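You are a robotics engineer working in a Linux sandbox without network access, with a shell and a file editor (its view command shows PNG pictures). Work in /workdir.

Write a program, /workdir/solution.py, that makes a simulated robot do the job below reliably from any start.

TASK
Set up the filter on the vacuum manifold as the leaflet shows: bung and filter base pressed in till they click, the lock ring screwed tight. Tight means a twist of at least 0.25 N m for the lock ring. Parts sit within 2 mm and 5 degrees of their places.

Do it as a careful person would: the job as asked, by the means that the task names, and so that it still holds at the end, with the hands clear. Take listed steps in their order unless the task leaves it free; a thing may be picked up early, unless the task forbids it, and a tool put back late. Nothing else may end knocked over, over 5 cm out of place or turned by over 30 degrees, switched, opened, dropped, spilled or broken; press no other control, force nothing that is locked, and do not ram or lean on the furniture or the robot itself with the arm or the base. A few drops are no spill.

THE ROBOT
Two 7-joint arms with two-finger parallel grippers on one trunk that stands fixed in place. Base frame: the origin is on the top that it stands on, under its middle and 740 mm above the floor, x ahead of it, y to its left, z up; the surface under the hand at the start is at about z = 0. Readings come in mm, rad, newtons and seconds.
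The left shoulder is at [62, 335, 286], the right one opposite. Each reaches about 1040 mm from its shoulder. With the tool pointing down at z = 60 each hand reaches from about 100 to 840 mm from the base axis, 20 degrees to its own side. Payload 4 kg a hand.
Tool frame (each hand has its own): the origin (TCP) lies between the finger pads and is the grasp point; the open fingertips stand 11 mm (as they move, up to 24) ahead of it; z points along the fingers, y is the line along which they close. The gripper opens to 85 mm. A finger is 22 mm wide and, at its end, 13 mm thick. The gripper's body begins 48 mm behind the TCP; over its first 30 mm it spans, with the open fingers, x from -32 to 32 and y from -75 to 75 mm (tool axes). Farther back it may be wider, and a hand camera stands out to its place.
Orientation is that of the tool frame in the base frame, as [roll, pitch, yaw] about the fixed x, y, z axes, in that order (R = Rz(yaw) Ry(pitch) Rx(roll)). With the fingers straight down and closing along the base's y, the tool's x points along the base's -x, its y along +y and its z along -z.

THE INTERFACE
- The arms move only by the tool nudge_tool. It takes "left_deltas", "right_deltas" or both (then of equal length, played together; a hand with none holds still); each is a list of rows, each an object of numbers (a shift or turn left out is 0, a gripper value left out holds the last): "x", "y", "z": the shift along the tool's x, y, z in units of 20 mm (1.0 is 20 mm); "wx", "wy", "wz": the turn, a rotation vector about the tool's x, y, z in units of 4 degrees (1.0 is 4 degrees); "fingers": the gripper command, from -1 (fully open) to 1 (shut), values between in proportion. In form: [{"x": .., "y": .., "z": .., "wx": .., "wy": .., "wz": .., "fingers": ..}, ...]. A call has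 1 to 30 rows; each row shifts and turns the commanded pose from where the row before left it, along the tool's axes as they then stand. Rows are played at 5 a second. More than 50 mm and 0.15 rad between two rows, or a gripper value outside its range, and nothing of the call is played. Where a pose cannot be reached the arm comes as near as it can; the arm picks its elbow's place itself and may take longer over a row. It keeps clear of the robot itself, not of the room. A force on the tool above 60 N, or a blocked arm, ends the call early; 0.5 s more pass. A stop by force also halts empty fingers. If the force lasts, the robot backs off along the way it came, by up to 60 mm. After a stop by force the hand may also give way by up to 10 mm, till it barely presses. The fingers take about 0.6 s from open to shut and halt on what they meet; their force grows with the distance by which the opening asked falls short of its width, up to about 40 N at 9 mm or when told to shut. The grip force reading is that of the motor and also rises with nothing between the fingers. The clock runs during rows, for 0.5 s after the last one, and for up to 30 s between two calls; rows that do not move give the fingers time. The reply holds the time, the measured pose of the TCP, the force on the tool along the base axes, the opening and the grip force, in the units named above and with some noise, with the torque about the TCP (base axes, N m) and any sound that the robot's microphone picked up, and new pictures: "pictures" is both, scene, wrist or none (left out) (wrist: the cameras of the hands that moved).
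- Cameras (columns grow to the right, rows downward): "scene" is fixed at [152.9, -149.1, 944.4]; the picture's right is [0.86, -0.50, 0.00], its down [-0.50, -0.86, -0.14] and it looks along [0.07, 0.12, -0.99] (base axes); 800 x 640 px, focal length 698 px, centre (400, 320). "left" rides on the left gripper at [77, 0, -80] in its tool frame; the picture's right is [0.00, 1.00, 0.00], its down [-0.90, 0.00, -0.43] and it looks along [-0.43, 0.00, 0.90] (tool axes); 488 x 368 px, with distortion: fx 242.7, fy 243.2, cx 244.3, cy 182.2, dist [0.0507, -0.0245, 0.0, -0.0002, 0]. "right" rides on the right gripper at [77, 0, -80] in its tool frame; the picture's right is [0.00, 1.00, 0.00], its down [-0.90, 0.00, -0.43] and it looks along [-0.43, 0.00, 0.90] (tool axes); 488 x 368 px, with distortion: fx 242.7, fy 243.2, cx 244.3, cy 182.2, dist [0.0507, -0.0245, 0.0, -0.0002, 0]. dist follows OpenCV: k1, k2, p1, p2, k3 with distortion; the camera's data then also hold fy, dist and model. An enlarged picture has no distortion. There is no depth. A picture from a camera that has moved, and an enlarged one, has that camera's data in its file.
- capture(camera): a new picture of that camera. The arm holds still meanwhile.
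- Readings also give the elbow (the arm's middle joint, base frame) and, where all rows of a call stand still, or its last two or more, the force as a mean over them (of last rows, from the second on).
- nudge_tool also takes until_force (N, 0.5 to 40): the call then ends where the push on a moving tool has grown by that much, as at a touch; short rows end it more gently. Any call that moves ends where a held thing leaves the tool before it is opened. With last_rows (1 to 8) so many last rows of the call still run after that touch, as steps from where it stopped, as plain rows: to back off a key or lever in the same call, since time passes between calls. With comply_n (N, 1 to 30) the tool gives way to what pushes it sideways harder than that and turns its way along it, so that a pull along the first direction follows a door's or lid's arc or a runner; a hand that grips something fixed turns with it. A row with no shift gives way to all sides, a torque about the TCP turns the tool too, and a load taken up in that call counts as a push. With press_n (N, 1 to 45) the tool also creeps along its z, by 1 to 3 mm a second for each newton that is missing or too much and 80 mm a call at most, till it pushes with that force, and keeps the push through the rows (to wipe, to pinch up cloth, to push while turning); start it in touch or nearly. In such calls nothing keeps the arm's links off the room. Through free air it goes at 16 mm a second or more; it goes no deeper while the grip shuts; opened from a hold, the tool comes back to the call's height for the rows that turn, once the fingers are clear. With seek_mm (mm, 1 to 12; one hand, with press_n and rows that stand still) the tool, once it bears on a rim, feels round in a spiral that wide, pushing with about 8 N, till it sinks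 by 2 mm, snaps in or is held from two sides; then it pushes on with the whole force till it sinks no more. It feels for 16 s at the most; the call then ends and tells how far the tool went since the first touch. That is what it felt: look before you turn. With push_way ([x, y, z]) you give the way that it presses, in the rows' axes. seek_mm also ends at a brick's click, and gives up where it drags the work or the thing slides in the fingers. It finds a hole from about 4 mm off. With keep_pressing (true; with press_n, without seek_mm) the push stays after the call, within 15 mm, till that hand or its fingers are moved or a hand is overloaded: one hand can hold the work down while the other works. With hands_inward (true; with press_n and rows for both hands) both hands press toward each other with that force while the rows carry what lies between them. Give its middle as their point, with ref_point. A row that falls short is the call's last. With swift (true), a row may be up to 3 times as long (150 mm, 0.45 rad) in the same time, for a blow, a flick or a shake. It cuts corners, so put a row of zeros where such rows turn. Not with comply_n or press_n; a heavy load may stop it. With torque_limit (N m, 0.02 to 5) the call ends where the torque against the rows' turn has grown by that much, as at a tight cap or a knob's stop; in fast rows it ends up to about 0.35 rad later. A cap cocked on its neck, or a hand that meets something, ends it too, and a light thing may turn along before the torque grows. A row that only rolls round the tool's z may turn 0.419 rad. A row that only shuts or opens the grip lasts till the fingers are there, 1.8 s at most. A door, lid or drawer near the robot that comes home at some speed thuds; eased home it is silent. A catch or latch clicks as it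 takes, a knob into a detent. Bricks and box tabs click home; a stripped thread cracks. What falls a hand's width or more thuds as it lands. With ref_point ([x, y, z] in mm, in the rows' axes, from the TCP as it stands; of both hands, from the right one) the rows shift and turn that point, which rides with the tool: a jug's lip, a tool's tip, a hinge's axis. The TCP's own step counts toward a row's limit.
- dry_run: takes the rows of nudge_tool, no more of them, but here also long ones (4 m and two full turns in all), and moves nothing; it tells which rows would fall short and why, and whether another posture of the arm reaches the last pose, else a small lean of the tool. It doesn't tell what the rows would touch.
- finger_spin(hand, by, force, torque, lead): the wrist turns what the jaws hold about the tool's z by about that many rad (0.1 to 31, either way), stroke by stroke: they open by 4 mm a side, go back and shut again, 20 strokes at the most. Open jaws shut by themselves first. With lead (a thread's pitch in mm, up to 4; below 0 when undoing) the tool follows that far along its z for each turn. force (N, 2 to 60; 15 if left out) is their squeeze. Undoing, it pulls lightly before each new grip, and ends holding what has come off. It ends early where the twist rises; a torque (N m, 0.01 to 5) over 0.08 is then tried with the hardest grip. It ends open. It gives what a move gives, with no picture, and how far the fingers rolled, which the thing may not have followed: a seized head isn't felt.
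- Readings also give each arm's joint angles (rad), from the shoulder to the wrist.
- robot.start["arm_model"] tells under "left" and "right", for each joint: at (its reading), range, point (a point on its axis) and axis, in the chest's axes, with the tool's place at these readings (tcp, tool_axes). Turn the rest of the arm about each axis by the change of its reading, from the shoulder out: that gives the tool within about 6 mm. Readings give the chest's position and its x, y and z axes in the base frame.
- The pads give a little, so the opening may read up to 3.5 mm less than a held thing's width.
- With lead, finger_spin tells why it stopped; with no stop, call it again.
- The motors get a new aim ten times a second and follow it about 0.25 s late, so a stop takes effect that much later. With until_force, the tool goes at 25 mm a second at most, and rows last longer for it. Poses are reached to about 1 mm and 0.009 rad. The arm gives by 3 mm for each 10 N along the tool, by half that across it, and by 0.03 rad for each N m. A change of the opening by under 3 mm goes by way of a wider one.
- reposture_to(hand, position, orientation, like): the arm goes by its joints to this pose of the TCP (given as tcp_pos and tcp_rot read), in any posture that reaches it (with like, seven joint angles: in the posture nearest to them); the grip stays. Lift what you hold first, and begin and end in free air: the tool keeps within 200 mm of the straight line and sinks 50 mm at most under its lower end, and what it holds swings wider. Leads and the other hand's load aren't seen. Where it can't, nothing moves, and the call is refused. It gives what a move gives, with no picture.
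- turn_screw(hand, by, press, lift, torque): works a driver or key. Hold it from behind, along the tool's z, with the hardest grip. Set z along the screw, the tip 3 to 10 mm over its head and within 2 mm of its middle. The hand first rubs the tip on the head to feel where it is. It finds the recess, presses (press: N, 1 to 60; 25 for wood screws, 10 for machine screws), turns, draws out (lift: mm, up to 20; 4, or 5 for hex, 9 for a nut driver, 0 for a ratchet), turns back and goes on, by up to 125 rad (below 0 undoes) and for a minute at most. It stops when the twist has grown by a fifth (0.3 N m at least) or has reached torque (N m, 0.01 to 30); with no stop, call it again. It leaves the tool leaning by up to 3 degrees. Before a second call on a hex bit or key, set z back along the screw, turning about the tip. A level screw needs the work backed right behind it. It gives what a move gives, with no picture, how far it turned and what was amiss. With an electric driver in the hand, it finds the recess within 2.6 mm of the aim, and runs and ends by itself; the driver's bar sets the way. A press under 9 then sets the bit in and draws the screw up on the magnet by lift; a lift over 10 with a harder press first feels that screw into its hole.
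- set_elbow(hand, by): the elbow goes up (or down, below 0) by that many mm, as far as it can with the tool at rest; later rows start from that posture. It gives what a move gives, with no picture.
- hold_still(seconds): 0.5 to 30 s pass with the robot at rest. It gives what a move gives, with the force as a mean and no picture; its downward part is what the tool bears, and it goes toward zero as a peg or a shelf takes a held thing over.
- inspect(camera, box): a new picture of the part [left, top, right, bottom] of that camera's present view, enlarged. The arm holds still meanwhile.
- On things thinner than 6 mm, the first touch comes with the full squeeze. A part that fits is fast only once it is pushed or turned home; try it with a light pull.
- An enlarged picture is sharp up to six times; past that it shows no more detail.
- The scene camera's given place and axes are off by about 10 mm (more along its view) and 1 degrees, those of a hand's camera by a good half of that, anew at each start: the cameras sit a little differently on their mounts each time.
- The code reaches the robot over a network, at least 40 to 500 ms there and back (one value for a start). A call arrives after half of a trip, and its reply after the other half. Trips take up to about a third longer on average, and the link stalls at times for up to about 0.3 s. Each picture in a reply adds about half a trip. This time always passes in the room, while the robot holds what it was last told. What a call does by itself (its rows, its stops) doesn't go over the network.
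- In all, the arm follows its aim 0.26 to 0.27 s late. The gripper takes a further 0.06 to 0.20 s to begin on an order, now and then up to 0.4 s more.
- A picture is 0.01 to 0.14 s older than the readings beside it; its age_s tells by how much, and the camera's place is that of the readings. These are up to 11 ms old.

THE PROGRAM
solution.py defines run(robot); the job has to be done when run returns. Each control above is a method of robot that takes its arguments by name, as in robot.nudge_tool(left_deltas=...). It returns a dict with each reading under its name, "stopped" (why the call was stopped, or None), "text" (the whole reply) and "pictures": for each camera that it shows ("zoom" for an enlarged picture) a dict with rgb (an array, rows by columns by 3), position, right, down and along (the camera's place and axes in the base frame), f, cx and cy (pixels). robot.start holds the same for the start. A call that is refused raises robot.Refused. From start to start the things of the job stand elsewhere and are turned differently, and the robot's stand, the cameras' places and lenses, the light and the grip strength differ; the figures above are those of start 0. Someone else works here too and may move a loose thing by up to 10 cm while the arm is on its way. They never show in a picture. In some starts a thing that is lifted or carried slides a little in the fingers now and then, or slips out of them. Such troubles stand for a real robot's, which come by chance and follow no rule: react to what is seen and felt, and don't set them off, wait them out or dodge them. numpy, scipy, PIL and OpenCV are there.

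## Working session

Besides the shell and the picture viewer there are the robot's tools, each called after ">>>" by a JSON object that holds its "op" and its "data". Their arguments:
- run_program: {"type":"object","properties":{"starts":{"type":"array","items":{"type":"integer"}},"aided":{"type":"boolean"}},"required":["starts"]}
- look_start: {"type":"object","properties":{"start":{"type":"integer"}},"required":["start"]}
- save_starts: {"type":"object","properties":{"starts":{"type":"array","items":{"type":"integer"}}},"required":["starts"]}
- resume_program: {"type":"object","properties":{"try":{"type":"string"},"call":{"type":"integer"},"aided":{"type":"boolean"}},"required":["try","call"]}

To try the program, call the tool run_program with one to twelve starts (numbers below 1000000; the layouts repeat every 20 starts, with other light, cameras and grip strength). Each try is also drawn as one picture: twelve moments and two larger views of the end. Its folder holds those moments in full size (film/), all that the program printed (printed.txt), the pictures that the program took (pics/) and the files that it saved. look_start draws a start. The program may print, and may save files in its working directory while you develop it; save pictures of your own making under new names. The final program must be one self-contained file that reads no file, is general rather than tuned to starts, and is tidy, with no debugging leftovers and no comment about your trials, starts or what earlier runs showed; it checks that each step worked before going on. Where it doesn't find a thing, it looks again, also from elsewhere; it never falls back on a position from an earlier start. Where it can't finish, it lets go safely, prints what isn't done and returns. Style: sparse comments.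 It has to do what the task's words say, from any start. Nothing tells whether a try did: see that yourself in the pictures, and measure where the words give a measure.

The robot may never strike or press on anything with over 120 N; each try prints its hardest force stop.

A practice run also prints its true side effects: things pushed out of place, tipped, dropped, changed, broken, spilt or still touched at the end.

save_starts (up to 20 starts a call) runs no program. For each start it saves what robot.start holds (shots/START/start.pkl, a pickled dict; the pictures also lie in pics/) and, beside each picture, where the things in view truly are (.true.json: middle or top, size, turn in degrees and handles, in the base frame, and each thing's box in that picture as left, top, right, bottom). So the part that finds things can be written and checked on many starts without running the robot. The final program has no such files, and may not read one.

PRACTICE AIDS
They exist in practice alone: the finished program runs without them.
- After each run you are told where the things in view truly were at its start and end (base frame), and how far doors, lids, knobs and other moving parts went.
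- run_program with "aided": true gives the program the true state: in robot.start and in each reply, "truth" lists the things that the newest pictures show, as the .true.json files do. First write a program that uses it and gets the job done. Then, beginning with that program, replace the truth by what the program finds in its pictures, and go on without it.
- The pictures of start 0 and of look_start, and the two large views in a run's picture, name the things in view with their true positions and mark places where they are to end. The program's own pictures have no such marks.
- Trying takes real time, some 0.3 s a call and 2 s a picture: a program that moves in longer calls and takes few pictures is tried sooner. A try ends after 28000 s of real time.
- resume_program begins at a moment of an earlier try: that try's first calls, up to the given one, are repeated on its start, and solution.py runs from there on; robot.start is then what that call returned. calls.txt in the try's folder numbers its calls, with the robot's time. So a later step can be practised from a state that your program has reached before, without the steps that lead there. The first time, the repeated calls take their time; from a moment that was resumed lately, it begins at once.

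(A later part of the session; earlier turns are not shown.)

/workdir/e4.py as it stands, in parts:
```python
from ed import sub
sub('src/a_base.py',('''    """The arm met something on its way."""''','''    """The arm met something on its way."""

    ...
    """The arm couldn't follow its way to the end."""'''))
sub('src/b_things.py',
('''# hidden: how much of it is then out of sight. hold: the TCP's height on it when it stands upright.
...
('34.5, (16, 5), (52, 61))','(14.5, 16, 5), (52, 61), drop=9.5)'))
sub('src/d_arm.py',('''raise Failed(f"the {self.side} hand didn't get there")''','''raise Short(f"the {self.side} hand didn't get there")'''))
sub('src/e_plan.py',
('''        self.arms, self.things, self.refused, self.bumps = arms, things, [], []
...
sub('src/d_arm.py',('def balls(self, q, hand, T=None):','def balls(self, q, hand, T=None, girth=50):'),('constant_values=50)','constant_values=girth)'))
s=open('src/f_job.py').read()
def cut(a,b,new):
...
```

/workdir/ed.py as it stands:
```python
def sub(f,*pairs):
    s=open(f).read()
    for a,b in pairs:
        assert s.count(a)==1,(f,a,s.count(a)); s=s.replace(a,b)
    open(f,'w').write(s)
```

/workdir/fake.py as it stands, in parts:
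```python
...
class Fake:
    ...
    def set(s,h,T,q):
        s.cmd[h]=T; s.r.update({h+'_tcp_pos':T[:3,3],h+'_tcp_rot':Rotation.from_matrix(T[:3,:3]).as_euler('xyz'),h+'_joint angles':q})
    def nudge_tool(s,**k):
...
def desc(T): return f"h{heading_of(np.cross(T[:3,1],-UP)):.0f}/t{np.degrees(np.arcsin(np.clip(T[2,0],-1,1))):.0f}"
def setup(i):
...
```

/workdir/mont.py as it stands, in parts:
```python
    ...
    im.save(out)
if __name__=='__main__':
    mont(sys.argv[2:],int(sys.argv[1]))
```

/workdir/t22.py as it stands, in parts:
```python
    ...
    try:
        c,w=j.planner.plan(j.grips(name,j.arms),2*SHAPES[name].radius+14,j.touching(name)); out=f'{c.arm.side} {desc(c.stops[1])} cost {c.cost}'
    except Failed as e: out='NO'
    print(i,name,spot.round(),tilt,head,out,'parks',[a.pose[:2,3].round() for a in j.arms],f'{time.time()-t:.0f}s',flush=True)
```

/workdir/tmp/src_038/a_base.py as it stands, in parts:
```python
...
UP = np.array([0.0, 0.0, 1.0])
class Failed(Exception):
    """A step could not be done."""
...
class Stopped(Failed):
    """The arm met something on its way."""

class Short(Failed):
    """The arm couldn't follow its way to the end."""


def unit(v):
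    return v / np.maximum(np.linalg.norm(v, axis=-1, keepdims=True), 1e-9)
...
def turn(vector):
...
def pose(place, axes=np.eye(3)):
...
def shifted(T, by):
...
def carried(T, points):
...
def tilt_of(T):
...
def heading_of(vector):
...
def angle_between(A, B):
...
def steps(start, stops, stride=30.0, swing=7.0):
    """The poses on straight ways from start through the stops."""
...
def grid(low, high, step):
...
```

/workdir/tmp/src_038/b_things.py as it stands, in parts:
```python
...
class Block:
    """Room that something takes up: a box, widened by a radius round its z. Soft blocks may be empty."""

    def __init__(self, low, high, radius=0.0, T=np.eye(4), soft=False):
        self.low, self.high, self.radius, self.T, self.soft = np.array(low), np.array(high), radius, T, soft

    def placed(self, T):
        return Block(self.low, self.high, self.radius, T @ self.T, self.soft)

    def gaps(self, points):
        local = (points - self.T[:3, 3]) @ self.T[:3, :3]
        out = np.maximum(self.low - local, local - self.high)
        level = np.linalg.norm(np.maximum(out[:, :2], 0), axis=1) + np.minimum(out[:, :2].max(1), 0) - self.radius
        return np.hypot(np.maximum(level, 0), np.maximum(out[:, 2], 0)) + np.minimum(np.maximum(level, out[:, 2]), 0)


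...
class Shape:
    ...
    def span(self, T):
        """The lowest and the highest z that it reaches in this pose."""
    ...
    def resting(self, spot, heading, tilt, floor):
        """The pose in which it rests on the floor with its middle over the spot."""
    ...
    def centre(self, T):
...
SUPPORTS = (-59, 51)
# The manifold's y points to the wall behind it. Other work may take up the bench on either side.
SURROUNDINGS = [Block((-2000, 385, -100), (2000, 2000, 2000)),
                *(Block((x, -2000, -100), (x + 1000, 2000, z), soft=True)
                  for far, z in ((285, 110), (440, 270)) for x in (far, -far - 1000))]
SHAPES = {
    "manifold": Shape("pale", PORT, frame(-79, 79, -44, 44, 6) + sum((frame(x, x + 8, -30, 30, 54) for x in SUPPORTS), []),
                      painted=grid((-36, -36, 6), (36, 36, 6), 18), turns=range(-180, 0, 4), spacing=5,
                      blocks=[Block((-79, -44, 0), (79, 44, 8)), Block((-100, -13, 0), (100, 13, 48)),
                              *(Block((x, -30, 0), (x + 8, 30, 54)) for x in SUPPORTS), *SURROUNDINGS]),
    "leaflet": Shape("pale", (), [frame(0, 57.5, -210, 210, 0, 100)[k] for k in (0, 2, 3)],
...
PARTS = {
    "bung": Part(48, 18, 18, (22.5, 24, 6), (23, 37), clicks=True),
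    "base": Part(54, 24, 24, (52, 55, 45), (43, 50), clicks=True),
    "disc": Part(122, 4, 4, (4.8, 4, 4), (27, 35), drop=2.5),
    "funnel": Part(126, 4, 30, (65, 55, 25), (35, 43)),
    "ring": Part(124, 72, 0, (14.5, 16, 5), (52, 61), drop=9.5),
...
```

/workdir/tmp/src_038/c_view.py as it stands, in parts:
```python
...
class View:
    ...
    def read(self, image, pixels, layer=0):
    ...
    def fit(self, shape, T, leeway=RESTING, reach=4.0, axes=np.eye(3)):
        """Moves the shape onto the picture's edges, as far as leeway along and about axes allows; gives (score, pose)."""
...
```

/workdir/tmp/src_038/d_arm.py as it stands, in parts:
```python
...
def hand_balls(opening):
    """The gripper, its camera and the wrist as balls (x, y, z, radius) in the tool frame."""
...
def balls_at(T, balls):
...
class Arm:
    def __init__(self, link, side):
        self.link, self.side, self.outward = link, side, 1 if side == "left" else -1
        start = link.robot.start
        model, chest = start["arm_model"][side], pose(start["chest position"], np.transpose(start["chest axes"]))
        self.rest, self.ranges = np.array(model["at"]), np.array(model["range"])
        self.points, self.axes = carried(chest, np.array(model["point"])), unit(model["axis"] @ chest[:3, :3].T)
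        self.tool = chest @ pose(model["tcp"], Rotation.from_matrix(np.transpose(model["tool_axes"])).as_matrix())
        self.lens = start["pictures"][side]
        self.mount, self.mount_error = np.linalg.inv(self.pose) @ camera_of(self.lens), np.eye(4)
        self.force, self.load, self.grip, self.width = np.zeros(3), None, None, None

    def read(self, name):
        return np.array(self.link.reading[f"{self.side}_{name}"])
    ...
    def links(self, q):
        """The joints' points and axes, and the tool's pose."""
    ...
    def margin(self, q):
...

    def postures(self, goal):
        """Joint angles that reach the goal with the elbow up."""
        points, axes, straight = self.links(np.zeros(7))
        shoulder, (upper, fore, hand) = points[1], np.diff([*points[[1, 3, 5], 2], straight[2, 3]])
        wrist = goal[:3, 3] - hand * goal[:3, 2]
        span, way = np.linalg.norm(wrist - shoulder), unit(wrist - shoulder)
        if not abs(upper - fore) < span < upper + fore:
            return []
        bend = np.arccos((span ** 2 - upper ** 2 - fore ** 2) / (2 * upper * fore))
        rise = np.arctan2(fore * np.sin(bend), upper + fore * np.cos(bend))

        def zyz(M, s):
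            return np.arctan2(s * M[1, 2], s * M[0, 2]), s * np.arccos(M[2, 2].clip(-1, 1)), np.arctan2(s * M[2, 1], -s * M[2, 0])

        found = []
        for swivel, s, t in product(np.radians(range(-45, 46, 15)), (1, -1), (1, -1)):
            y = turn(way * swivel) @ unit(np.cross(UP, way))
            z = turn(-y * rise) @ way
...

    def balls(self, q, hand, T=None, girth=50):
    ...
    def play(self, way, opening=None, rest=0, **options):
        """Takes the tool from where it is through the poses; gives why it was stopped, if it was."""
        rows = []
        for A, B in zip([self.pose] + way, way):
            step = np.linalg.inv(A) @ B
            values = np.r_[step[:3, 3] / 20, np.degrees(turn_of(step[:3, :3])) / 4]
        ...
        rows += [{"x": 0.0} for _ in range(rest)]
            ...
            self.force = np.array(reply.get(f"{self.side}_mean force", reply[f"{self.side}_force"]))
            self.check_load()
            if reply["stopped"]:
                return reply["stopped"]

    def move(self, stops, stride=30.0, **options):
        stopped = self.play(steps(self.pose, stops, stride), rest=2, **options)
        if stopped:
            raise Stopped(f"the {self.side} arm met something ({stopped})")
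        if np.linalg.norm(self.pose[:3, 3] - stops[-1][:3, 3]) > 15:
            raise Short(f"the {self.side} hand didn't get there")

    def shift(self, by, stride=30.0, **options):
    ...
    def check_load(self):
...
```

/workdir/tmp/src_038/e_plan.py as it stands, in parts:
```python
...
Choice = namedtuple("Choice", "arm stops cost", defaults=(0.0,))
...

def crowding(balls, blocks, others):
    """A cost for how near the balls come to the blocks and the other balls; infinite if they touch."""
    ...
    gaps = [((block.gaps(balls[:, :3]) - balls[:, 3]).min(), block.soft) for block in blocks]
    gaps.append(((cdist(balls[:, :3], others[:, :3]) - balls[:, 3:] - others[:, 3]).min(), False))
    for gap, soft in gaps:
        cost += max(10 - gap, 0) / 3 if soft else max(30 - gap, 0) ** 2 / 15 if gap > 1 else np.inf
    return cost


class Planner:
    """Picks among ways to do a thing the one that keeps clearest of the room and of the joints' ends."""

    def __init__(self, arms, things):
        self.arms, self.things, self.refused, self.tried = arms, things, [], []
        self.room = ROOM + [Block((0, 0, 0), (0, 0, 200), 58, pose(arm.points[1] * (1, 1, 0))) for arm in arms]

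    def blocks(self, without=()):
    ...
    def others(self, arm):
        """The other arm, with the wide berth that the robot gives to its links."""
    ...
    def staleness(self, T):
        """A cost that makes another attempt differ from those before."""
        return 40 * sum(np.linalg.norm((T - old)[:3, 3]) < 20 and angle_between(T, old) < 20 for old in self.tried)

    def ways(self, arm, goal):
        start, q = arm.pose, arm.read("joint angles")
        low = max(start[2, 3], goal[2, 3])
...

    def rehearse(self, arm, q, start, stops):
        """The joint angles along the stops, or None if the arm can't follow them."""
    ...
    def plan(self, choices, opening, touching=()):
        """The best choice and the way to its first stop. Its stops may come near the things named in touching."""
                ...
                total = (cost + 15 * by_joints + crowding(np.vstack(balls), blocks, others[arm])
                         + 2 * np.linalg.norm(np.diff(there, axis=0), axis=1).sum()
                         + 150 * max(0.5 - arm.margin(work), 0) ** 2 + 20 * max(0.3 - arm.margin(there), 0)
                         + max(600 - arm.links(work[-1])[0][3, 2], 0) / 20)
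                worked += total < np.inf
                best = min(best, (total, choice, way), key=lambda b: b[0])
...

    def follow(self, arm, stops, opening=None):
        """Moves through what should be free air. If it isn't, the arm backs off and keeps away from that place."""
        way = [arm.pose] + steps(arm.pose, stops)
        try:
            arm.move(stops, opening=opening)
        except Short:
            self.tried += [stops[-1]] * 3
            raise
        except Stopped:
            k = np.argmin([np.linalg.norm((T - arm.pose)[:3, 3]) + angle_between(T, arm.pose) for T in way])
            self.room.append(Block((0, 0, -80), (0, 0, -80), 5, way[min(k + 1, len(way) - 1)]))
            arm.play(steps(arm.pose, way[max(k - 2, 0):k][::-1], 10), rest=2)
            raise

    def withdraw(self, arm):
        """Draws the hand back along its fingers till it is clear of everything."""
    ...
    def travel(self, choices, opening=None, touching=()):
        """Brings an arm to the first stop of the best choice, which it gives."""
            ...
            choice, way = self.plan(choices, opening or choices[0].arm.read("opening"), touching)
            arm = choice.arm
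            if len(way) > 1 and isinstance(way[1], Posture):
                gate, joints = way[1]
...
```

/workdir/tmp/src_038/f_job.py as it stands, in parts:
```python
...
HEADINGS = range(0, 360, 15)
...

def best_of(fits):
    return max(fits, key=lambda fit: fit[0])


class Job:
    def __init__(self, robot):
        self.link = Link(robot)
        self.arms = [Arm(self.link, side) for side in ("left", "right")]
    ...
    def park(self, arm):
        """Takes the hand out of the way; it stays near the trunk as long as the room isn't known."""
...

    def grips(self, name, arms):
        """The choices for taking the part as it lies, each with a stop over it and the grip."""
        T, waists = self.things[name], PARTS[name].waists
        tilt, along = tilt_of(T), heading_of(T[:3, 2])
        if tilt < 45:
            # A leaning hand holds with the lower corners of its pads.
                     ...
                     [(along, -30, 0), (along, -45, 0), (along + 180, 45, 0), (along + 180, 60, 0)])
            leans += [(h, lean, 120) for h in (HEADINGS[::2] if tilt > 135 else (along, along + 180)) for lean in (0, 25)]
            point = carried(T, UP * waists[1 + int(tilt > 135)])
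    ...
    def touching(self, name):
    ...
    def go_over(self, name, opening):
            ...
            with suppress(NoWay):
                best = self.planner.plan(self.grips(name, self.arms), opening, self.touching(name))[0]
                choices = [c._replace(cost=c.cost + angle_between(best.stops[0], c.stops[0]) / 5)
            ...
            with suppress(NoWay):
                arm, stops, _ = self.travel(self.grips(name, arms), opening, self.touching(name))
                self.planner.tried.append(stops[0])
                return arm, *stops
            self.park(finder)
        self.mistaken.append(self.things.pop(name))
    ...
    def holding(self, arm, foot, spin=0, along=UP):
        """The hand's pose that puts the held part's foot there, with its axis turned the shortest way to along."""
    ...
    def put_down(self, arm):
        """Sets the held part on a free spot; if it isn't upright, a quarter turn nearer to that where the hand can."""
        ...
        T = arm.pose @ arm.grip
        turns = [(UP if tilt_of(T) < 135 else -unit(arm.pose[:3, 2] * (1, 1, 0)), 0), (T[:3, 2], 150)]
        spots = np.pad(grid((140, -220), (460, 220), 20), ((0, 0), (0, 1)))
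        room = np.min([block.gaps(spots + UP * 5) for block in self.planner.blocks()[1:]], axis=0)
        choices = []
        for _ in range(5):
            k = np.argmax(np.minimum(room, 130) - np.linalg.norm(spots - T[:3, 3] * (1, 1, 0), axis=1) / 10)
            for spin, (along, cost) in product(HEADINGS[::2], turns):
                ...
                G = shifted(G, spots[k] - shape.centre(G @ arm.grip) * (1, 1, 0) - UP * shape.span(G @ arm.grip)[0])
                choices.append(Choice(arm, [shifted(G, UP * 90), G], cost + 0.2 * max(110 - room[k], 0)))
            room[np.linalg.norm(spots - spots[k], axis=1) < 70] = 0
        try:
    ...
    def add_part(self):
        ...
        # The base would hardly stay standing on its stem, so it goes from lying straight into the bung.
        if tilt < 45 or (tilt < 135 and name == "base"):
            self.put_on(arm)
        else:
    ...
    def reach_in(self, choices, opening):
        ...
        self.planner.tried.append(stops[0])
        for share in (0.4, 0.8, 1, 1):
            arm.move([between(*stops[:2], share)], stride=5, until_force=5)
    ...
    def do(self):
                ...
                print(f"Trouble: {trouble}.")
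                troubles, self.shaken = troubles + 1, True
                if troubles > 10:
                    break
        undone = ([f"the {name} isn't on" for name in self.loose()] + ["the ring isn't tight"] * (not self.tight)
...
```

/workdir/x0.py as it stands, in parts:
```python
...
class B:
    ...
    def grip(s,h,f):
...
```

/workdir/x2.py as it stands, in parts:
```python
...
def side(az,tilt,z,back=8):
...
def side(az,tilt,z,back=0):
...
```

View /workdir/tmp/a.png

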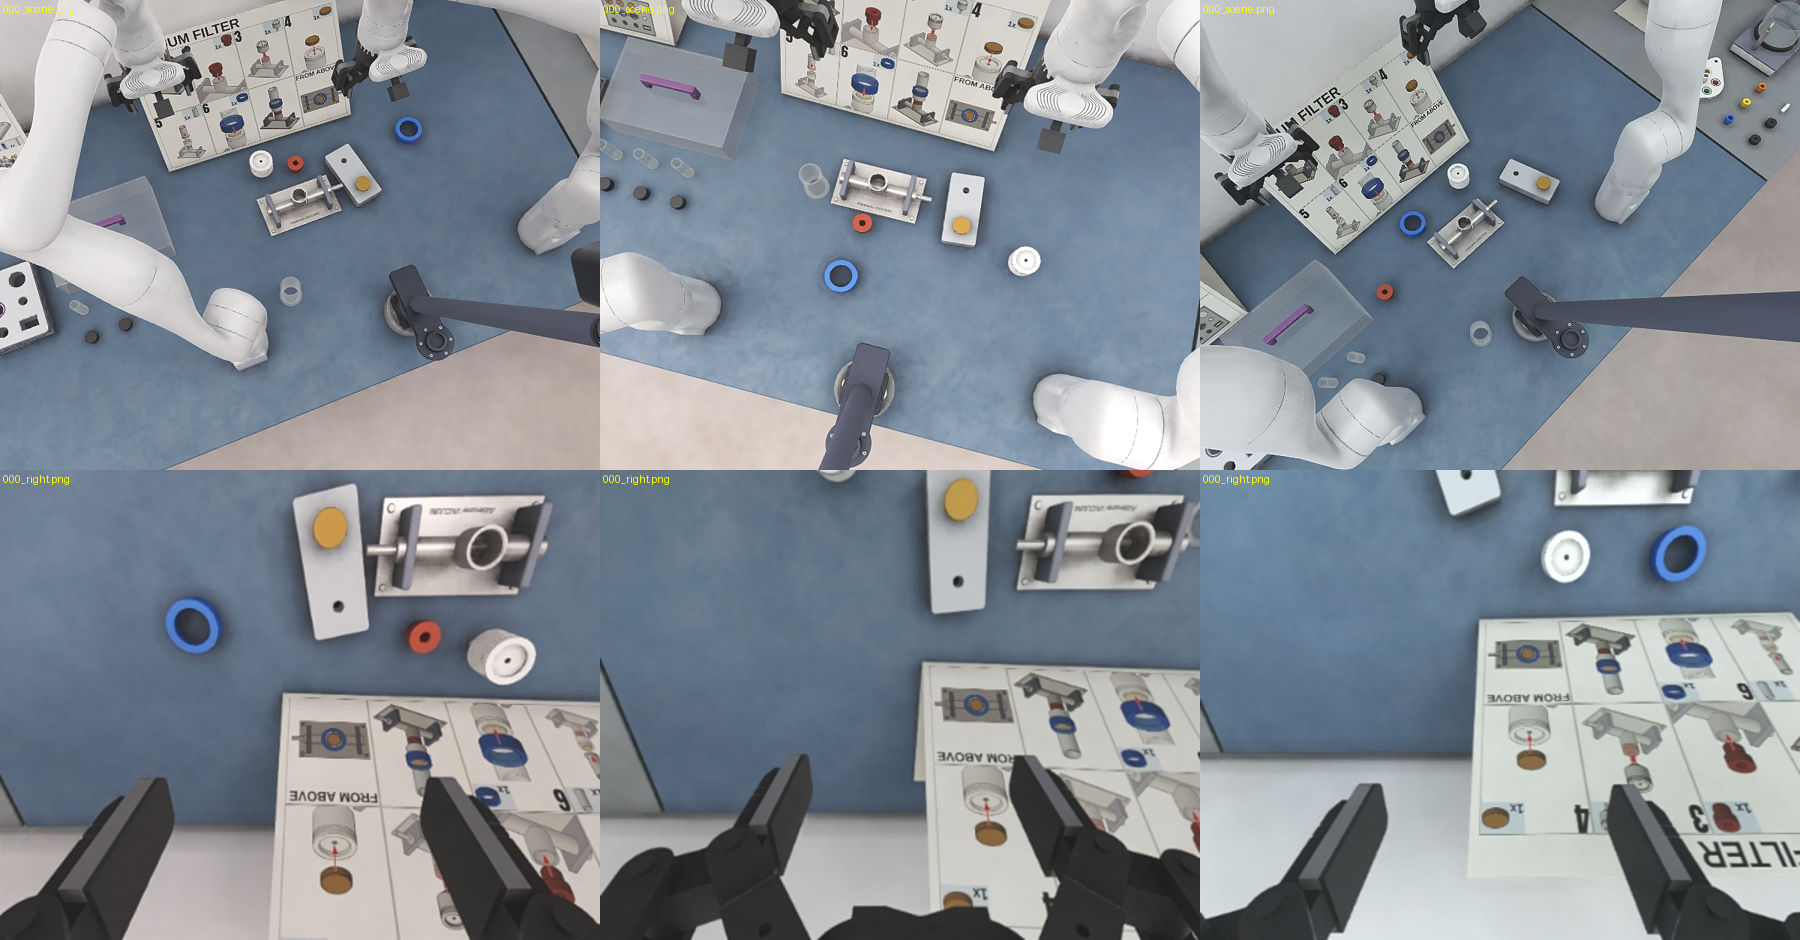

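```bash
cd /workdir && cat > e5.py <<'E'
from ed import sub
sub('src/b_things.py',
('''# The manifold's y points to the wall behind it. Other work may take up the bench on either side.
SURROUNDINGS = [Block((-2000, 385, -100), (2000, 2000, 2000)),
                *(Block((x, -2000, -100), (x + 1000, 2000, z), soft=True)
                  for far, z in ((285, 110), (440, 270)) for x in (far, -far - 1000))]
''','''# The manifold's y points to the wall behind it. Other work takes up the bench on either side.
SURROUNDINGS = [Block((-2000, 385, -100), (2000, 2000, 2000)), Block((560, -2000, -100), (2000, 2000, 270), soft=True),
                *(Block((-2000, y, -100), (x, 2000, z), soft=True)
                  for x, y, z in ((-277, -25, 108), (-330, -135, 145), (-450, -135, 270)))]
'''),
("Soft blocks may be empty.","Soft blocks are partly empty."))
sub('src/e_plan.py',
('''        cost += max(10 - gap, 0) / 3 if soft else max(30 - gap, 0) ** 2 / 15 if gap > 1 else np.inf
''','''        cost += max(30 - gap, 0) ** 2 / 15 if gap > 1 or soft else np.inf
'''),
('''        self.arms, self.things, self.refused, self.tried = arms, things, [], []
''','''        self.arms, self.things, self.refused, self.failed, self.latest = arms, things, [], [], []
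'''),
('''        """A cost that makes another attempt differ from those before."""
        return 40 * sum(np.linalg.norm((T - old)[:3, 3]) < 20 and angle_between(T, old) < 20 for old in self.tried)
''','''        """A cost that makes another attempt differ from those that failed."""
        return 80 * sum(np.linalg.norm((T - old)[:3, 3]) < 25 and angle_between(T, old) < 25 for old in self.failed)
'''),
('''        """Moves through what should be free air. If it isn't, the arm backs off and keeps away from that place."""
        way = [arm.pose] + steps(arm.pose, stops)
        try:
            arm.move(stops, opening=opening)
        except Short:
            self.tried += [stops[-1]] * 3
            raise
        except Stopped:
            k = np.argmin([np.linalg.norm((T - arm.pose)[:3, 3]) + angle_between(T, arm.pose) for T in way])
            self.room.append(Block((0, 0, -80), (0, 0, -80), 5, way[min(k + 1, len(way) - 1)]))
            arm.play(steps(arm.pose, way[max(k - 2, 0):k][::-1], 10), rest=2)
            raise
''','''        """Moves through what should be free air. If it isn't, the arm keeps away from that place from then on."""
        try:
            arm.move(stops, opening=opening)
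        except Stopped:
            self.room.append(Block((0, 0, -80), (0, 0, -80), 5, arm.halted_at, soft=True))
            raise
'''),
('''            arm = choice.arm
            if len(way) > 1''','''            arm, self.latest = choice.arm, choice.stops[:1]
            if len(way) > 1'''))
sub('src/a_base.py',
('''class Short(Failed):
    """The arm couldn't follow its way to the end."""


''',''))
sub('src/d_arm.py',
('''        self.force, self.load, self.grip, self.width = np.zeros(3), None, None, None
''','''        self.force, self.load, self.grip, self.width = np.zeros(3), None, None, None
        self.leans, self.halted_at = False, None
'''),
('''        rows = []
        for A, B in zip([self.pose] + way, way):
''','''        rows, start = [], self.pose
        for A, B in zip([start] + way, way):
'''),
('''            self.check_load()
            if reply["stopped"]:
                return reply["stopped"]

    def move(self, stops, stride=30.0, **options):
        stopped = self.play(steps(self.pose, stops, stride), rest=2, **options)
        if stopped:
            raise Stopped(f"the {self.side} arm met something ({stopped})")
        if np.linalg.norm(self.pose[:3, 3] - stops[-1][:3, 3]) > 15:
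            raise Short(f"the {self.side} hand didn't get there")
''','''            leant, self.leans = self.leans, "leant on" in reply["text"]
            self.check_load()
            if self.leans and not leant:
                self.back_off([start] + way)
            if reply["stopped"]:
                return reply["stopped"]

    def back_off(self, way):
        """Goes back a little along the way on which it has met something."""
        self.halted_at = self.pose
        k = np.argmin([np.linalg.norm((T - self.pose)[:3, 3]) + angle_between(T, self.pose) for T in way])
        self.play(steps(self.pose, way[max(k - 2, 0):max(k, 1)][::-1], 10), rest=2)
        raise Stopped(f"the {self.side} arm met something")

    def move(self, stops, stride=30.0, **options):
        way = [self.pose] + steps(self.pose, stops, stride)
        if self.play(way[1:], rest=2, **options):
            self.back_off(way)
        if np.linalg.norm(self.pose[:3, 3] - stops[-1][:3, 3]) > 15:
            raise Failed(f"the {self.side} hand didn't get there")
'''))
sub('src/f_job.py',
('''                self.planner.tried.append(stops[0])
                return arm, *stops
''','''                return arm, *stops
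'''),
('''        self.planner.tried.append(stops[0])
        for share in (0.4''','''        for share in (0.4'''),
('''        except Stopped:
            if arm.pose[2, 3] > G[2, 3] + 5:
                raise
            arm.shift(UP * 1.5)
''','''        except Stopped:
            if arm.halted_at[2, 3] > G[2, 3] + 5:
                raise
            arm.move([shifted(arm.halted_at, UP * 1.5)], stride=5)
'''),
('''                troubles, self.shaken = troubles + 1, True
''','''                troubles, self.shaken = troubles + 1, True
                self.planner.failed += self.planner.latest
'''),
('''    def grips(self, name, arms):
        """The choices for taking the part as it lies, each with a stop over it and the grip."""
        T, waists = self.things[name], PARTS[name].waists
        tilt, along = tilt_of(T), heading_of(T[:3, 2])
''','''    def grips(self, name, T, arms):
        """The choices for taking the part in this pose, each with a stop over it and the grip."""
        waists, tilt, along = PARTS[name].waists, tilt_of(T), heading_of(T[:3, 2])
'''),
("self.planner.plan(self.grips(name, self.arms), opening","self.planner.plan(self.grips(name, T, self.arms), opening"),
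("self.travel(self.grips(name, arms), opening","self.travel(self.grips(name, self.things[name], arms), opening"),
('''        spots = np.pad(grid((140, -220), (460, 220), 20), ((0, 0), (0, 1)))
        room = np.min([block.gaps(spots + UP * 5) for block in self.planner.blocks()[1:]], axis=0)
        choices = []
        for _ in range(5):
''','''        spots, blocks = np.pad(grid((140, -300), (460, 220), 20), ((0, 0), (0, 1))), self.planner.blocks()
        room = np.min([block.gaps(spots + UP * 5) for block in blocks[1:]], axis=0)
        hand, choices = hand_balls(2 * shape.radius + 14), []
        for _ in range(8):
'''),
('''                choices.append(Choice(arm, [shifted(G, UP * 90), G], cost + 0.2 * max(110 - room[k], 0)))
''','''                if tilt_of(G @ arm.grip) > 45:
                    again = self.grips(arm.load, G @ arm.grip, [arm])
                    cost += min(c.cost + crowding(balls_at(c.stops[1], hand), blocks) for c in again)
                choices.append(Choice(arm, [shifted(G, UP * 90), G], cost + 0.5 * max(110 - room[k], 0)))
'''))
sub('src/e_plan.py',
('''def crowding(balls, blocks, others):''','''def crowding(balls, blocks, others=None):'''),
('''    gaps.append(((cdist(balls[:, :3], others[:, :3]) - balls[:, 3:] - others[:, 3]).min(), False))
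''','''    if others is not None:
        gaps.append(((cdist(balls[:, :3], others[:, :3]) - balls[:, 3:] - others[:, 3]).min(), False))
'''))
E
python3 e5.py && sed -i 's/j.grips(name,j.arms)/j.grips(name,j.things[name],j.arms)/' t22.py && grep -n "Short\|tried" src/*.py dev.py; ls t*.py | tr '\n' ' '; grep -ln "put_down" t*.py
```

```text
t10.py t11.py t12.py t13.py t14.py t15.py t16.py t17.py t18.py t19.py t2.py t20.py t21.py t22.py t3.py t4.py t5.py t6.py t7.py t8.py t9.py t_kin.py tv.py 
```

```bash
cd /workdir && cat > t23.py <<'E'
from fake import *
# flips: take -> put down -> take -> insert, kinematics only
def cycle(i,name,spot=None,tilt=None,head=0,floor=0):
    r,j=setup(i); t=time.time()
    for a in j.arms: j.park(a)
    for n in PARTS:
        if n==name: break
        j.things[n]=pose(j.axis+UP*PARTS[n].seat); j.stack.append(n)
    if spot is None: spot=SHAPES[name].centre(j.things[name])[:2]
    else: spot=np.array(spot,float) if len(spot)==2 else carried(j.things['manifold'],np.array(spot,float))[:2]
    j.things[name]=SHAPES[name].resting(spot,head,tilt,floor)
    j.gauge_grip=lambda arm:None; j.sink=lambda *a:0
    M=np.linalg.inv(j.things['manifold']); out=f'{i} {name} {carried(M,np.r_[spot,0])[:2].round()} t{tilt} h{head}: '
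    soft=[b.placed(j.things['manifold']) for b in SURROUNDINGS]
    def gap(arm):
        B=arm.balls(arm.read('joint angles'),hand_balls(60),arm.pose); return min((b.gaps(B[:,:3])-B[:,3]).min() for b in soft)
    try:
        for _ in range(4):
            T=j.things[name]; r.width=0
            arm,stops,c=j.travel(j.grips(name,T,j.arms),2*SHAPES[name].radius+14,j.touching(name)); arm.move(stops[1:]); out+=f'| {arm.side[0]} grip {desc(stops[1])} c{c:.0f} g{gap(arm):.0f} '
            held=np.linalg.inv(arm.pose)@T; arm.load,arm.width=name,0; arm.grip=pose(held[:3,3]*(1,0,1),turn([0,np.arctan2(held[0,2],held[2,2]),0])); arm.move([shifted(arm.pose,UP*55)])
            tl=tilt_of(arm.pose@arm.grip)
            if tl<45 or (tl<135 and name=='base'):
                p=PARTS[name]; homes=[j.holding(arm,j.axis+UP*(p.seat+p.drop),s) for s in HEADINGS]
                ch=j.travel([Choice(arm,[shifted(G,UP*(p.entry+45)),G]) for G in homes],touching=['port',*j.stack]); arm.move(ch.stops[1:]); out+=f'on {desc(ch.stops[1])} g{gap(arm):.0f} m{arm.margin(arm.read("joint angles")):.2f}'; break
            j.put_down(arm); T=j.things[name]; c=SHAPES[name].centre(T); tl=tilt_of(T)
            j.things[name]=SHAPES[name].resting(c[:2],heading_of(T[:3,2]),min(SHAPES[name].tilts,key=lambda x:abs(x-tl)),0)
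            out+=f'down {carried(M,c)[:2].round()} t{tl:.0f} '; j.planner.withdraw(arm); j.park(arm)
    except Failed as e: out+='FAILED '+str(e)
    print(out,f'{time.time()-t:.0f}s',flush=True)
if __name__=='__main__':
    for c in eval(sys.argv[1]): cycle(*c)
E
OMP_NUM_THREADS=1 python3 t23.py "[(5,'base',None,180),(5,'base',(40,110,0),180),(5,'base',(170,110,0),180),(5,'bung',None,0),(5,'bung',(-250,-20,0),0),(4,'ring',None,0),(3,'base',None,0),(6,'bung',None,0),(12,'bung',None,0),(0,'funnel',None,0),(4,'base',None,180),(0,'base',None,180),(7,'base',None,180)]"
```

```text
5 base [102. 111.] t180 h0: | r grip h150/t-30 c0 g118 down [312. 147.] t90 FAILED there is no free way for the hand 24s
5 base [ 40. 110.] t180 h0: | r grip h180/t-30 c0 g117 down [312. 147.] t90 FAILED there is no free way for the hand 24s
5 base [170. 110.] t180 h0: | r grip h120/t-30 c0 g120 down [312. 147.] t90 FAILED there is no free way for the hand 23s
5 bung [-232.  -46.] t0 h0: | l grip h-135/t0 c0 g19 on h-135/t0 g231 m0.38 6s
5 bung [-250.  -20.] t0 h0: | r grip h30/t25 c50 g22 on h30/t25 g110 m0.43 6s
4 ring [287.  74.] t0 h0: | r grip h90/t0 c0 g105 on h105/t0 g121 m0.99 7s
3 base [279. -72.] t0 h0: | l grip h-90/t0 c0 g173 on h-60/t0 g189 m0.59 8s
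6 bung [-221.   10.] t0 h0: | r grip h-75/t0 c0 g18 on h-75/t0 g233 m0.42 6s
12 bung [-213.   60.] t0 h0: | l grip h-105/t0 c0 g23 on h-90/t0 g141 m0.76 6s
0 funnel [-208.   22.] t0 h0: | l grip h-120/t0 c0 g29 on h-135/t0 g132 m0.92 7s
4 base [-46.  99.] t180 h0: | l grip h60/t-30 c0 g79 down [ 260. -140.] t90 | r grip h-0/t60 c0 g77 on h-90/t-30 g109 m0.48 37s
0 base [222. -57.] t180 h0: | r grip h-30/t-30 c0 g198 down [245. -95.] t90 | r grip h-90/t-45 c0 g16 on h-60/t45 g168 m0.25 30s
7 base [  6. -61.] t180 h0: | r grip h180/t-30 c0 g171 down [  12. -168.] t90 | r grip h120/t25 c120 g177 FAILED there is no free way for the hand 25s
```

```bash
cd /workdir && cat > e6.py <<'E'
from ed import sub
sub('src/e_plan.py',
('''    def ways(self, arm, goal):
''','''    def foresee(self, choices, hand, blocks):
        """A rough cost for the best of some later choices, whatever the way there."""
        best = np.inf
        for arm, stops, cost in choices:
            cost += crowding(balls_at(stops[-1], hand), blocks)
            for q in arm.postures(stops[-1], (0,)) if cost < best else ():
                if self.rehearse(arm, q, stops[-1], stops[:1]) is not None:
                    best = min(best, cost + strain(arm, q[None]) + crowding(arm.balls(q, hand[:0]), blocks))
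        return best

    def ways(self, arm, goal):
'''),
('''                         + 2 * np.linalg.norm(np.diff(there, axis=0), axis=1).sum()
                         + 150 * max(0.5 - arm.margin(work), 0) ** 2 + 20 * max(0.3 - arm.margin(there), 0)
                         + max(600 - arm.links(work[-1])[0][3, 2], 0) / 20)
''','''                         + 2 * np.linalg.norm(np.diff(there, axis=0), axis=1).sum()
                         + 20 * max(0.3 - arm.margin(there), 0) + strain(arm, work))
'''),
('''class Planner:
''','''def strain(arm, trace):
    """A cost for working with these joint angles near the joints' ends or with a low elbow."""
    return 150 * max(0.5 - arm.margin(trace), 0) ** 2 + max(600 - arm.links(trace[-1])[0][3, 2], 0) / 20


class Planner:
'''))
sub('src/d_arm.py',
('''    def postures(self, goal):
''','''    def postures(self, goal, swivels=range(-45, 46, 15)):
'''),
("product(np.radians(range(-45, 46, 15)), (1, -1), (1, -1))","product(np.radians(swivels), (1, -1), (1, -1))"))
sub('src/f_job.py',
('''                    again = self.grips(arm.load, G @ arm.grip, [arm])
                    cost += min(c.cost + crowding(balls_at(c.stops[1], hand), blocks) for c in again)
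''','''                    cost += self.planner.foresee(self.grips(arm.load, G @ arm.grip, self.arms), hand, blocks)
'''))
E
python3 e6.py; OMP_NUM_THREADS=1 python3 t23.py "[(5,'base',None,180),(5,'base',(40,110,0),180),(4,'base',None,180),(0,'base',None,180),(7,'base',None,180)]"
```

```text
5 base [102. 111.] t180 h0: | r grip h150/t-30 c0 g118 down [298.  77.] t90 | r grip h-150/t25 c120 g119 FAILED there is no free way for the hand 53s
5 base [ 40. 110.] t180 h0: | r grip h180/t-30 c0 g117 down [298.  77.] t90 | r grip h-150/t25 c120 g119 FAILED there is no free way for the hand 60s
4 base [-46.  99.] t180 h0: | l grip h60/t-30 c0 g79 down [ 260. -140.] t90 | r grip h-0/t60 c0 g77 on h-90/t-30 g109 m0.48 65s
0 base [222. -57.] t180 h0: | r grip h-30/t-30 c0 g198 down [ 185. -134.] t90 | l grip h120/t-30 c0 g140 on h-135/t60 g44 m0.96 61s
7 base [  6. -61.] t180 h0: | r grip h180/t-30 c0 g171 down [371.  14.] t90 | r grip h-180/t25 c120 g93 FAILED there is no free way for the hand 69s
```

```bash
cd /workdir && cat > t24.py <<'E'
from fake import *
import t23, fake
_tr=Planner.plan
def plan(self,choices,opening,touching=()):
    t=time.time()
    try: r=_tr(self,choices,opening,touching)
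    except NoWay: print('  plan NO',len(choices),f'{time.time()-t:.1f}s'); raise
    cs=sorted(c.cost for c in choices); print('  plan',len(choices),'chosen cost',round(r[0].cost),'costs',np.round(cs[:20]),desc(r[0].stops[-1]),r[0].stops[-1][:3,3].round(),f'{time.time()-t:.1f}s'); return r
Planner.plan=plan
t23.cycle(*eval(sys.argv[1]))
E
OMP_NUM_THREADS=1 python3 t24.py "(5,'base',None,180)"
```

```text
  plan 12 chosen cost 0 costs [  0   0   0  40  40  40  80  80  80 120 120 120] h0/t0 [400. 540. 410.] 0.9s
  plan 12 chosen cost 80 costs [  0   0   0  40  40  40  80  80  80 120 120 120] h60/t0 [ 350. -240.  410.] 0.7s
  plan 144 chosen cost 0 costs [0 0 0 0 0 0 0 0 0 0 0 0 0 0 0 0 0 0 0 0] h150/t-30 [296. -61.  40.] 1.2s
  plan 192 chosen cost 134 costs [19. 21. 25. 30. 30. 32. 32. 37. 38. 41. 42. 43. 43. 43. 59. 61. 62. 69. 69. 74.] h-150/t60 [ 143. -178.   31.] 3.2s
  plan 12 chosen cost 120 costs [  0   0   0  40  40  40  80  80  80 120 120 120] h60/t0 [ 280. -200.  410.] 0.7s
  plan 16 chosen cost 120 costs [  0   0   0   0   0   0   0   0 120 120 120 120 120 120 120 120] h-150/t25 [ 129. -186.   37.] 1.1s
  plan NO 24 0.1s
5 base [102. 111.] t180 h0: | r grip h150/t-30 c0 g118 down [298.  77.] t90 | r grip h-150/t25 c120 g119 FAILED there is no free way for the hand 53s
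```

```bash
cd /workdir && cat > e7.py <<'E'
from ed import sub
sub('src/f_job.py',
("(T[:3, 2], 150)]","(T[:3, 2], 400)]"),
('''                if tilt_of(G @ arm.grip) > 45:
                    cost += self.planner.foresee(self.grips(arm.load, G @ arm.grip, self.arms), hand, blocks)
                choices.append(Choice(arm, [shifted(G, UP * 90), G], cost + 0.5 * max(110 - room[k], 0)))
''','''                if points_down(G) and arm.postures(G, (-30, 0, 30)):
                    if 45 < tilt_of(G @ arm.grip) < 135:
                        cost += self.planner.foresee(self.grips(arm.load, G @ arm.grip, self.arms), hand, blocks)
                    choices.append(Choice(arm, [shifted(G, UP * 90), G], cost + 0.5 * max(110 - room[k], 0)))
'''),
('''        if tilt < 45 or (tilt < 135 and name == "base"):
''','''        if tilt < 45 or (name == "base" and points_down(self.holding(arm, self.axis))):
'''),
('''def best_of(fits):
    return max(fits, key=lambda fit: fit[0])
''','''def best_of(fits):
    return max(fits, key=lambda fit: fit[0])


def points_down(hand):
    return tilt_of(hand) > 110
'''))
sub('t23.py',("(tl<135 and name=='base')","(name=='base' and points_down(j.holding(arm,j.axis)))"))
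E
python3 e7.py; OMP_NUM_THREADS=1 python3 t23.py "[(5,'base',None,180),(5,'base',(40,110,0),180),(7,'base',None,180)]" & OMP_NUM_THREADS=1 python3 t23.py "[(4,'base',None,180),(0,'base',None,180),(1,'funnel',None,180),(2,'ring',None,180)]"; wait
```

```text
4 base [-46.  99.] t180 h0: | l grip h60/t-30 c0 g79 FAILED there is no free way for the hand 2s
5 base [102. 111.] t180 h0: | r grip h150/t-30 c0 g118 FAILED there is no free way for the hand 3s
5 base [ 40. 110.] t180 h0: | r grip h180/t-30 c0 g117 FAILED there is no free way for the hand 4s
0 base [222. -57.] t180 h0: | r grip h-30/t-30 c0 g198 FAILED there is no free way for the hand 5s
7 base [  6. -61.] t180 h0: | r grip h180/t-30 c0 g171 FAILED there is no free way for the hand 4s
1 funnel [-172.   40.] t180 h0: | l grip h-60/t-30 c0 g77 down [369.  33.] t90 | r grip h-30/t-30 c0 g60 down [369.  13.] t0 | r grip h30/t0 c0 g126 on h60/t0 g159 m0.90 37s
2 ring [-106. -170.] t180 h0: | l grip h-90/t-30 c0 g130 down [  27. -148.] t90 | r grip h60/t0 c120 g229 down [-133. -166.] t90 | r grip h-90/t-30 c0 g173 down [ 228. -112.] t0 | r grip h15/t-25 c50 g194 on h0/t-25 g203 m0.71 52s
```

```bash
cd /workdir && python3 - <<'E'
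from ed import sub
sub('src/f_job.py',('(name == "base" and points_down(','(tilt < 135 and name == "base" and points_down('))
sub('t23.py',("(name=='base' and points_down","(tl<135 and name=='base' and points_down"))
E
OMP_NUM_THREADS=1 python3 t23.py "[(5,'base',None,180),(5,'base',(40,110,0),180),(7,'base',None,180),(5,'funnel',None,92.6,30),(5,'ring',None,180)]" & OMP_NUM_THREADS=1 python3 t23.py "[(4,'base',None,180),(0,'base',None,180),(6,'funnel',None,180),(19,'bung',None,180),(19,'bung',None,77,100)]"; wait
```

```text
5 base [102. 111.] t180 h0: | r grip h150/t-30 c0 g118 down [298.  77.] t90 | r grip h-150/t25 c120 g119 down [-183.   52.] t90 | r grip h150/t-30 c0 g35 on h-180/t60 g56 m0.27 22s
4 base [-46.  99.] t180 h0: | l grip h60/t-30 c0 g79 down [ 260. -140.] t90 | r grip h-0/t60 c0 g77 on h-90/t-30 g109 m0.48 23s
0 base [222. -57.] t180 h0: | r grip h-30/t-30 c0 g198 down [ 185. -134.] t90 | l grip h120/t-30 c0 g140 on h-135/t60 g44 m0.96 20s
5 base [ 40. 110.] t180 h0: | r grip h180/t-30 c0 g117 down [298.  77.] t90 | r grip h-150/t25 c120 g119 down [-183.   52.] t90 | r grip h150/t-30 c0 g35 on h180/t60 g63 m0.27 26s
6 funnel [-136. -197.] t180 h0: | r grip h30/t-30 c0 g73 down [-188. -112.] t90 | l grip h-0/t60 c0 g79 down [-188. -112.] t0 | r grip h-30/t0 c0 g58 on h-45/t0 g234 m0.61 36s
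7 base [  6. -61.] t180 h0: | r grip h180/t-30 c0 g171 down [371.  14.] t90 | r grip h-180/t25 c120 g93 down [371. -26.] t90 | l grip h150/t-45 c0 g153 on h-150/t45 g95 m0.77 33s
5 funnel [  45. -156.] t92.6 h30: | r grip h30/t-30 c0 g128 down [-183.   52.] t0 | l grip h-15/t0 c0 g33 on h-30/t0 g250 m0.56 16s
19 bung [-107.  -79.] t180 h0: | r grip h180/t-30 c0 g124 down [320.  40.] t90 | l grip h-30/t45 c0 g172 down [-160. -138.] t0 | r grip h75/t0 c0 g65 on h105/t-0 g188 m0.66 33s
5 ring [ -94. -105.] t180 h0: | l grip h-120/t45 c0 g36 down [ -85. -105.] t90 | r grip h-150/t-30 c0 g117 down [ -29. -162.] t0 FAILED there is no free way for the hand 26s
19 bung [-107.  -79.] t77 h100: | r grip h100/t0 c120 g83 down [320.  40.] t77 | r grip h40/t-30 c0 g163 down [320.  20.] t0 | l grip h-90/t0 c0 g132 on h-75/t0 g131 m0.55 27s
```

```bash
cd /workdir && python3 - <<'E'
from ed import sub
sub('src/e_plan.py',('''        cost += max(30 - gap, 0) ** 2 / 15 if gap > 1 or soft else np.inf
''','''        cost += max(30 - gap, 0) ** 2 / 15 + (0 if gap > 1 else 20 * (1 - gap) if soft else np.inf)
'''))
E
cat > t25.py <<'E'
from fake import *
r,j=setup(5); name='base'
for a in j.arms: j.park(a)
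j.things['bung']=pose(j.axis+UP*48); j.stack.append('bung'); T=j.things[name]; shape=SHAPES[name]
arm,stops,c=j.travel(j.grips(name,T,j.arms),61,j.touching(name)); arm.move(stops[1:])
held=np.linalg.inv(arm.pose)@T; arm.load,arm.width=name,0; arm.grip=pose(held[:3,3]*(1,0,1),turn([0,np.arctan2(held[0,2],held[2,2]),0])); arm.move([shifted(arm.pose,UP*55)])
blocks=j.planner.blocks(); hand=hand_balls(61); along=-unit(arm.pose[:3,2]*(1,1,0)); M=np.linalg.inv(j.things['manifold'])
spots=np.pad(grid((140,-300),(500,300),40),((0,0),(0,1))); room=np.min([b.gaps(spots+UP*5) for b in blocks[1:]],axis=0); res=[]
for s,rm in zip(spots,room):
    if rm<55: continue
    for spin in HEADINGS[::2]:
        G=j.holding(arm,s,spin,along); G=shifted(G,s-shape.centre(G@arm.grip)*(1,1,0)-UP*shape.span(G@arm.grip)[0])
        a=j.planner.foresee([Choice(arm,[shifted(G,UP*90),G])],hand,blocks)
        if a<300:
            b=j.planner.foresee(j.grips(name,G@arm.grip,j.arms),hand,blocks); res.append((a+b,a,b,s[:2],carried(M,s)[:2].round(),round(rm),desc(G)))
for x in sorted(res,key=lambda x:x[0])[:25]: print(np.round(x[:3]),*x[3:])
E
OMP_NUM_THREADS=1 python3 t25.py
```

```text
[92. 55. 38.] [380. 300.] [-212.  -90.] 90 h90/t60
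[95. 50. 45.] [340. 300.] [-184. -118.] 62 h120/t60
[99. 61. 38.] [380. 300.] [-212.  -90.] 90 h120/t60
[104.  75.  29.] [380. 260.] [-184.  -62.] 71 h150/t60
[109.  79.  31.] [220. 300.] [-100. -204.] 70 h90/t60
[121. 101.  19.] [340. 300.] [-184. -118.] 62 h90/t60
[123.  83.  40.] [420. 220.] [-184.   -5.] 84 h-30/t60
[133.  43.  91.] [ 140. -140.] [269.  49.] 87 h0/t60
[151.  63.  88.] [460. 180.] [-183.   52.] 92 h-30/t60
[155.  23. 132.] [500. 180.] [-211.   80.] 66 h60/t60
[163.  28. 135.] [500. 140.] [-183.  108.] 56 h-30/t60
[164.  34. 130.] [500. 140.] [-183.  108.] 56 h30/t60
[174.  40. 134.] [ 180. -260.] [327. 161.] 79 h-90/t60
[180.  48. 132.] [460. 220.] [-212.   23.] 65 h60/t60
[181.  53. 129.] [ 140. -180.] [298.  77.] 100 h-150/t60
[184.  34. 150.] [420. 260.] [-212.  -33.] 65 h90/t60
[185.  46. 140.] [ 140. -220.] [326. 105.] 79 h-90/t60
[189.  56. 134.] [ 220. -300.] [327. 218.] 102 h-90/t60
[190.  57. 134.] [ 220. -300.] [327. 218.] 102 h-60/t60
[194.  46. 148.] [180. 300.] [ -72. -232.] 68 h120/t60
[196.  63. 132.] [380. 300.] [-212.  -90.] 90 h30/t60
[196.  40. 156.] [460. 220.] [-212.   23.] 65 h0/t60
[197.  61. 135.] [420. 260.] [-212.  -33.] 65 h30/t60
[197.  62. 135.] [340. 300.] [-184. -118.] 62 h60/t60
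[198.  65. 133.] [220. 300.] [-100. -204.] 70 h150/t60
```

```bash
cd /workdir && python3 - <<'E'
from ed import sub
sub('src/f_job.py',("grid((140, -300), (460, 220), 20)","grid((140, -300), (500, 300), 20)"),("for _ in range(8):\n            k = np.argmax","for _ in range(12):\n            k = np.argmax"),("(h, lean, 120) for h","(h, lean, 200) for h"))
sub('t23.py',("except Failed as e: out+='FAILED '+str(e)","except Failed as e:\n        import traceback; out+='FAILED '+' '.join(f'{f.name}:{f.lineno}' for f in traceback.extract_tb(e.__traceback__))+str([(a.pose[:3,3].round(),desc(a.pose),a.read('joint angles')) for a in j.arms])"))
E
OMP_NUM_THREADS=1 python3 t23.py "[(5,'base',None,180),(5,'base',(40,110,0),180),(7,'base',None,180)]" & OMP_NUM_THREADS=1 python3 t23.py "[(5,'ring',None,180),(5,'ring',(-29,-162,0),0),(5,'ring',None,0)]"; wait
```

```text
5 base [102. 111.] t180 h0: | r grip h150/t-30 c0 g118 down [-198. -104.] t90 | l grip h-60/t60 c0 g46 on h-60/t-30 g178 m0.70 18s
5 ring [ -94. -105.] t180 h0: | l grip h-120/t45 c0 g36 down [-100. -175.] t90 FAILED cycle:20 travel:683 plan:661[(array([400., 540., 410.]), 'h-0/t0', array([-0.21,  0.21,  0.46,  1.31, -0.09,  1.64,  0.65])), (array([ 350., -240.,  410.]), 'h60/t-0', array([ 0.72, -0.04,  0.4 ,  1.56,  0.01,  1.61,  0.73]))] 21s
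5 ring [ -29. -162.] t0 h0: | r grip h-15/t0 c0 g121 on h-30/t0 g116 m0.91 10s
5 base [ 40. 110.] t180 h0: | r grip h180/t-30 c0 g117 down [-198. -104.] t90 | l grip h-60/t60 c0 g46 on h-60/t-30 g178 m0.70 18s
5 ring [ -94. -105.] t0 h0: | l grip h-30/t-25 c50 g105 on h-30/t-25 g207 m0.71 12s
7 base [  6. -61.] t180 h0: | r grip h180/t-30 c0 g171 down [371.  14.] t90 | r grip h-180/t25 c200 g93 down [370. 134.] t90 | r grip h90/t-30 c0 g127 on h120/t60 g92 m0.73 42s
```

```bash
cd /workdir && cat > t26.py <<'E'
from fake import *
import t23
_tr=Planner.plan
def plan(self,choices,opening,touching=()):
    try: return _tr(self,choices,opening,touching)
    except NoWay:
        hand=hand_balls(opening); fewer=self.blocks(touching)
        for c in choices:
            balls=np.vstack([balls_at(T,hand) for T in steps(c.stops[0],c.stops,15)])
            print(c.arm.side,desc(c.stops[-1]),c.stops[-1][:3,3].round(),c.cost,'hand',round(crowding(balls,fewer),0),'oth',round(crowding(balls,[],self.others(c.arm)),0),'post',len(c.arm.postures(c.stops[-1])),'fore',round(self.foresee([c],hand,fewer),0),
              'ways',[(len(w),self.rehearse(c.arm,c.arm.read('joint angles'),c.arm.pose,w) is not None) for w in self.ways(c.arm,c.stops[0])] if c.arm.postures(c.stops[-1]) else '')
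        raise
Planner.plan=plan
t23.cycle(*eval(sys.argv[1]))
E
OMP_NUM_THREADS=1 python3 t26.py "(5,'ring',None,180)" | cut -c1-260
```

```text
left h-120/t-30 [234. 269.  42.] 0 hand 2.0 oth 0.0 post 0 fore inf ways 
right h-120/t-30 [234. 269.  42.] 0 hand 2.0 oth 0.0 post 26 fore 4.0 ways [(1, True), (3, False), (3, True), (3, True), (3, True), (3, True)]
left h-120/t-45 [232. 266.  39.] 0 hand 4.0 oth 0.0 post 0 fore inf ways 
right h-120/t-45 [232. 266.  39.] 0 hand 4.0 oth 0.0 post 26 fore 6.0 ways [(1, False), (3, False), (3, True), (3, True), (3, True), (3, True)]
left h60/t45 [232. 266.  39.] 0 hand 4.0 oth 0.0 post 0 fore inf ways 
right h60/t45 [232. 266.  39.] 0 hand 4.0 oth 0.0 post 26 fore 6.0 ways [(1, True), (3, True), (3, True), (3, True), (3, True), (3, True)]
left h60/t60 [231. 264.  36.] 0 hand 6.0 oth 0.0 post 19 fore 23.0 ways [(1, False), (3, True), (3, True), (3, True), (3, False), (3, False)]
right h60/t60 [231. 264.  36.] 0 hand 6.0 oth 0.0 post 23 fore 12.0 ways [(1, True), (3, True), (3, True), (3, True), (3, True), (3, True)]
left h-120/t0 [237. 275.  44.] 200 hand 1.0 oth 0.0 post 0 fore inf ways 
right h-120/t0 [237. 275.  44.] 200 hand 1.0 oth 23.0 post 21 fore 224.0 ways [(1, False), (3, False)]
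left h-120/t25 [240. 281.  42.] 200 hand 2.0 oth 0.0 post 0 fore inf ways 
right h-120/t25 [240. 281.  42.] 200 hand 2.0 oth 0.0 post 0 fore inf ways 
left h60/t0 [237. 275.  44.] 200 hand 1.0 oth 0.0 post 0 fore inf ways 
right h60/t0 [237. 275.  44.] 200 hand 1.0 oth 23.0 post 21 fore 205.0 ways [(1, True), (3, False)]
left h60/t25 [234. 270.  42.] 200 hand 2.0 oth 0.0 post 0 fore inf ways 
right h60/t25 [234. 270.  42.] 200 hand 2.0 oth 0.0 post 24 fore 203.0 ways [(1, True), (3, True), (3, True), (3, True), (3, True), (3, True)]
5 ring [ -94. -105.] t180 h0: | l grip h-120/t45 c0 g36 down [-100. -175.] t90 FAILED cycle:20 travel:683 plan:5 plan:661[(array([400., 540., 410.]), 'h-0/t0', array([-0.21,  0.21,  0.46,  1.31, -0.09,  1.64,  0.65])), (array([ 350., -240.,  410.]), 'h60/t-0',
```

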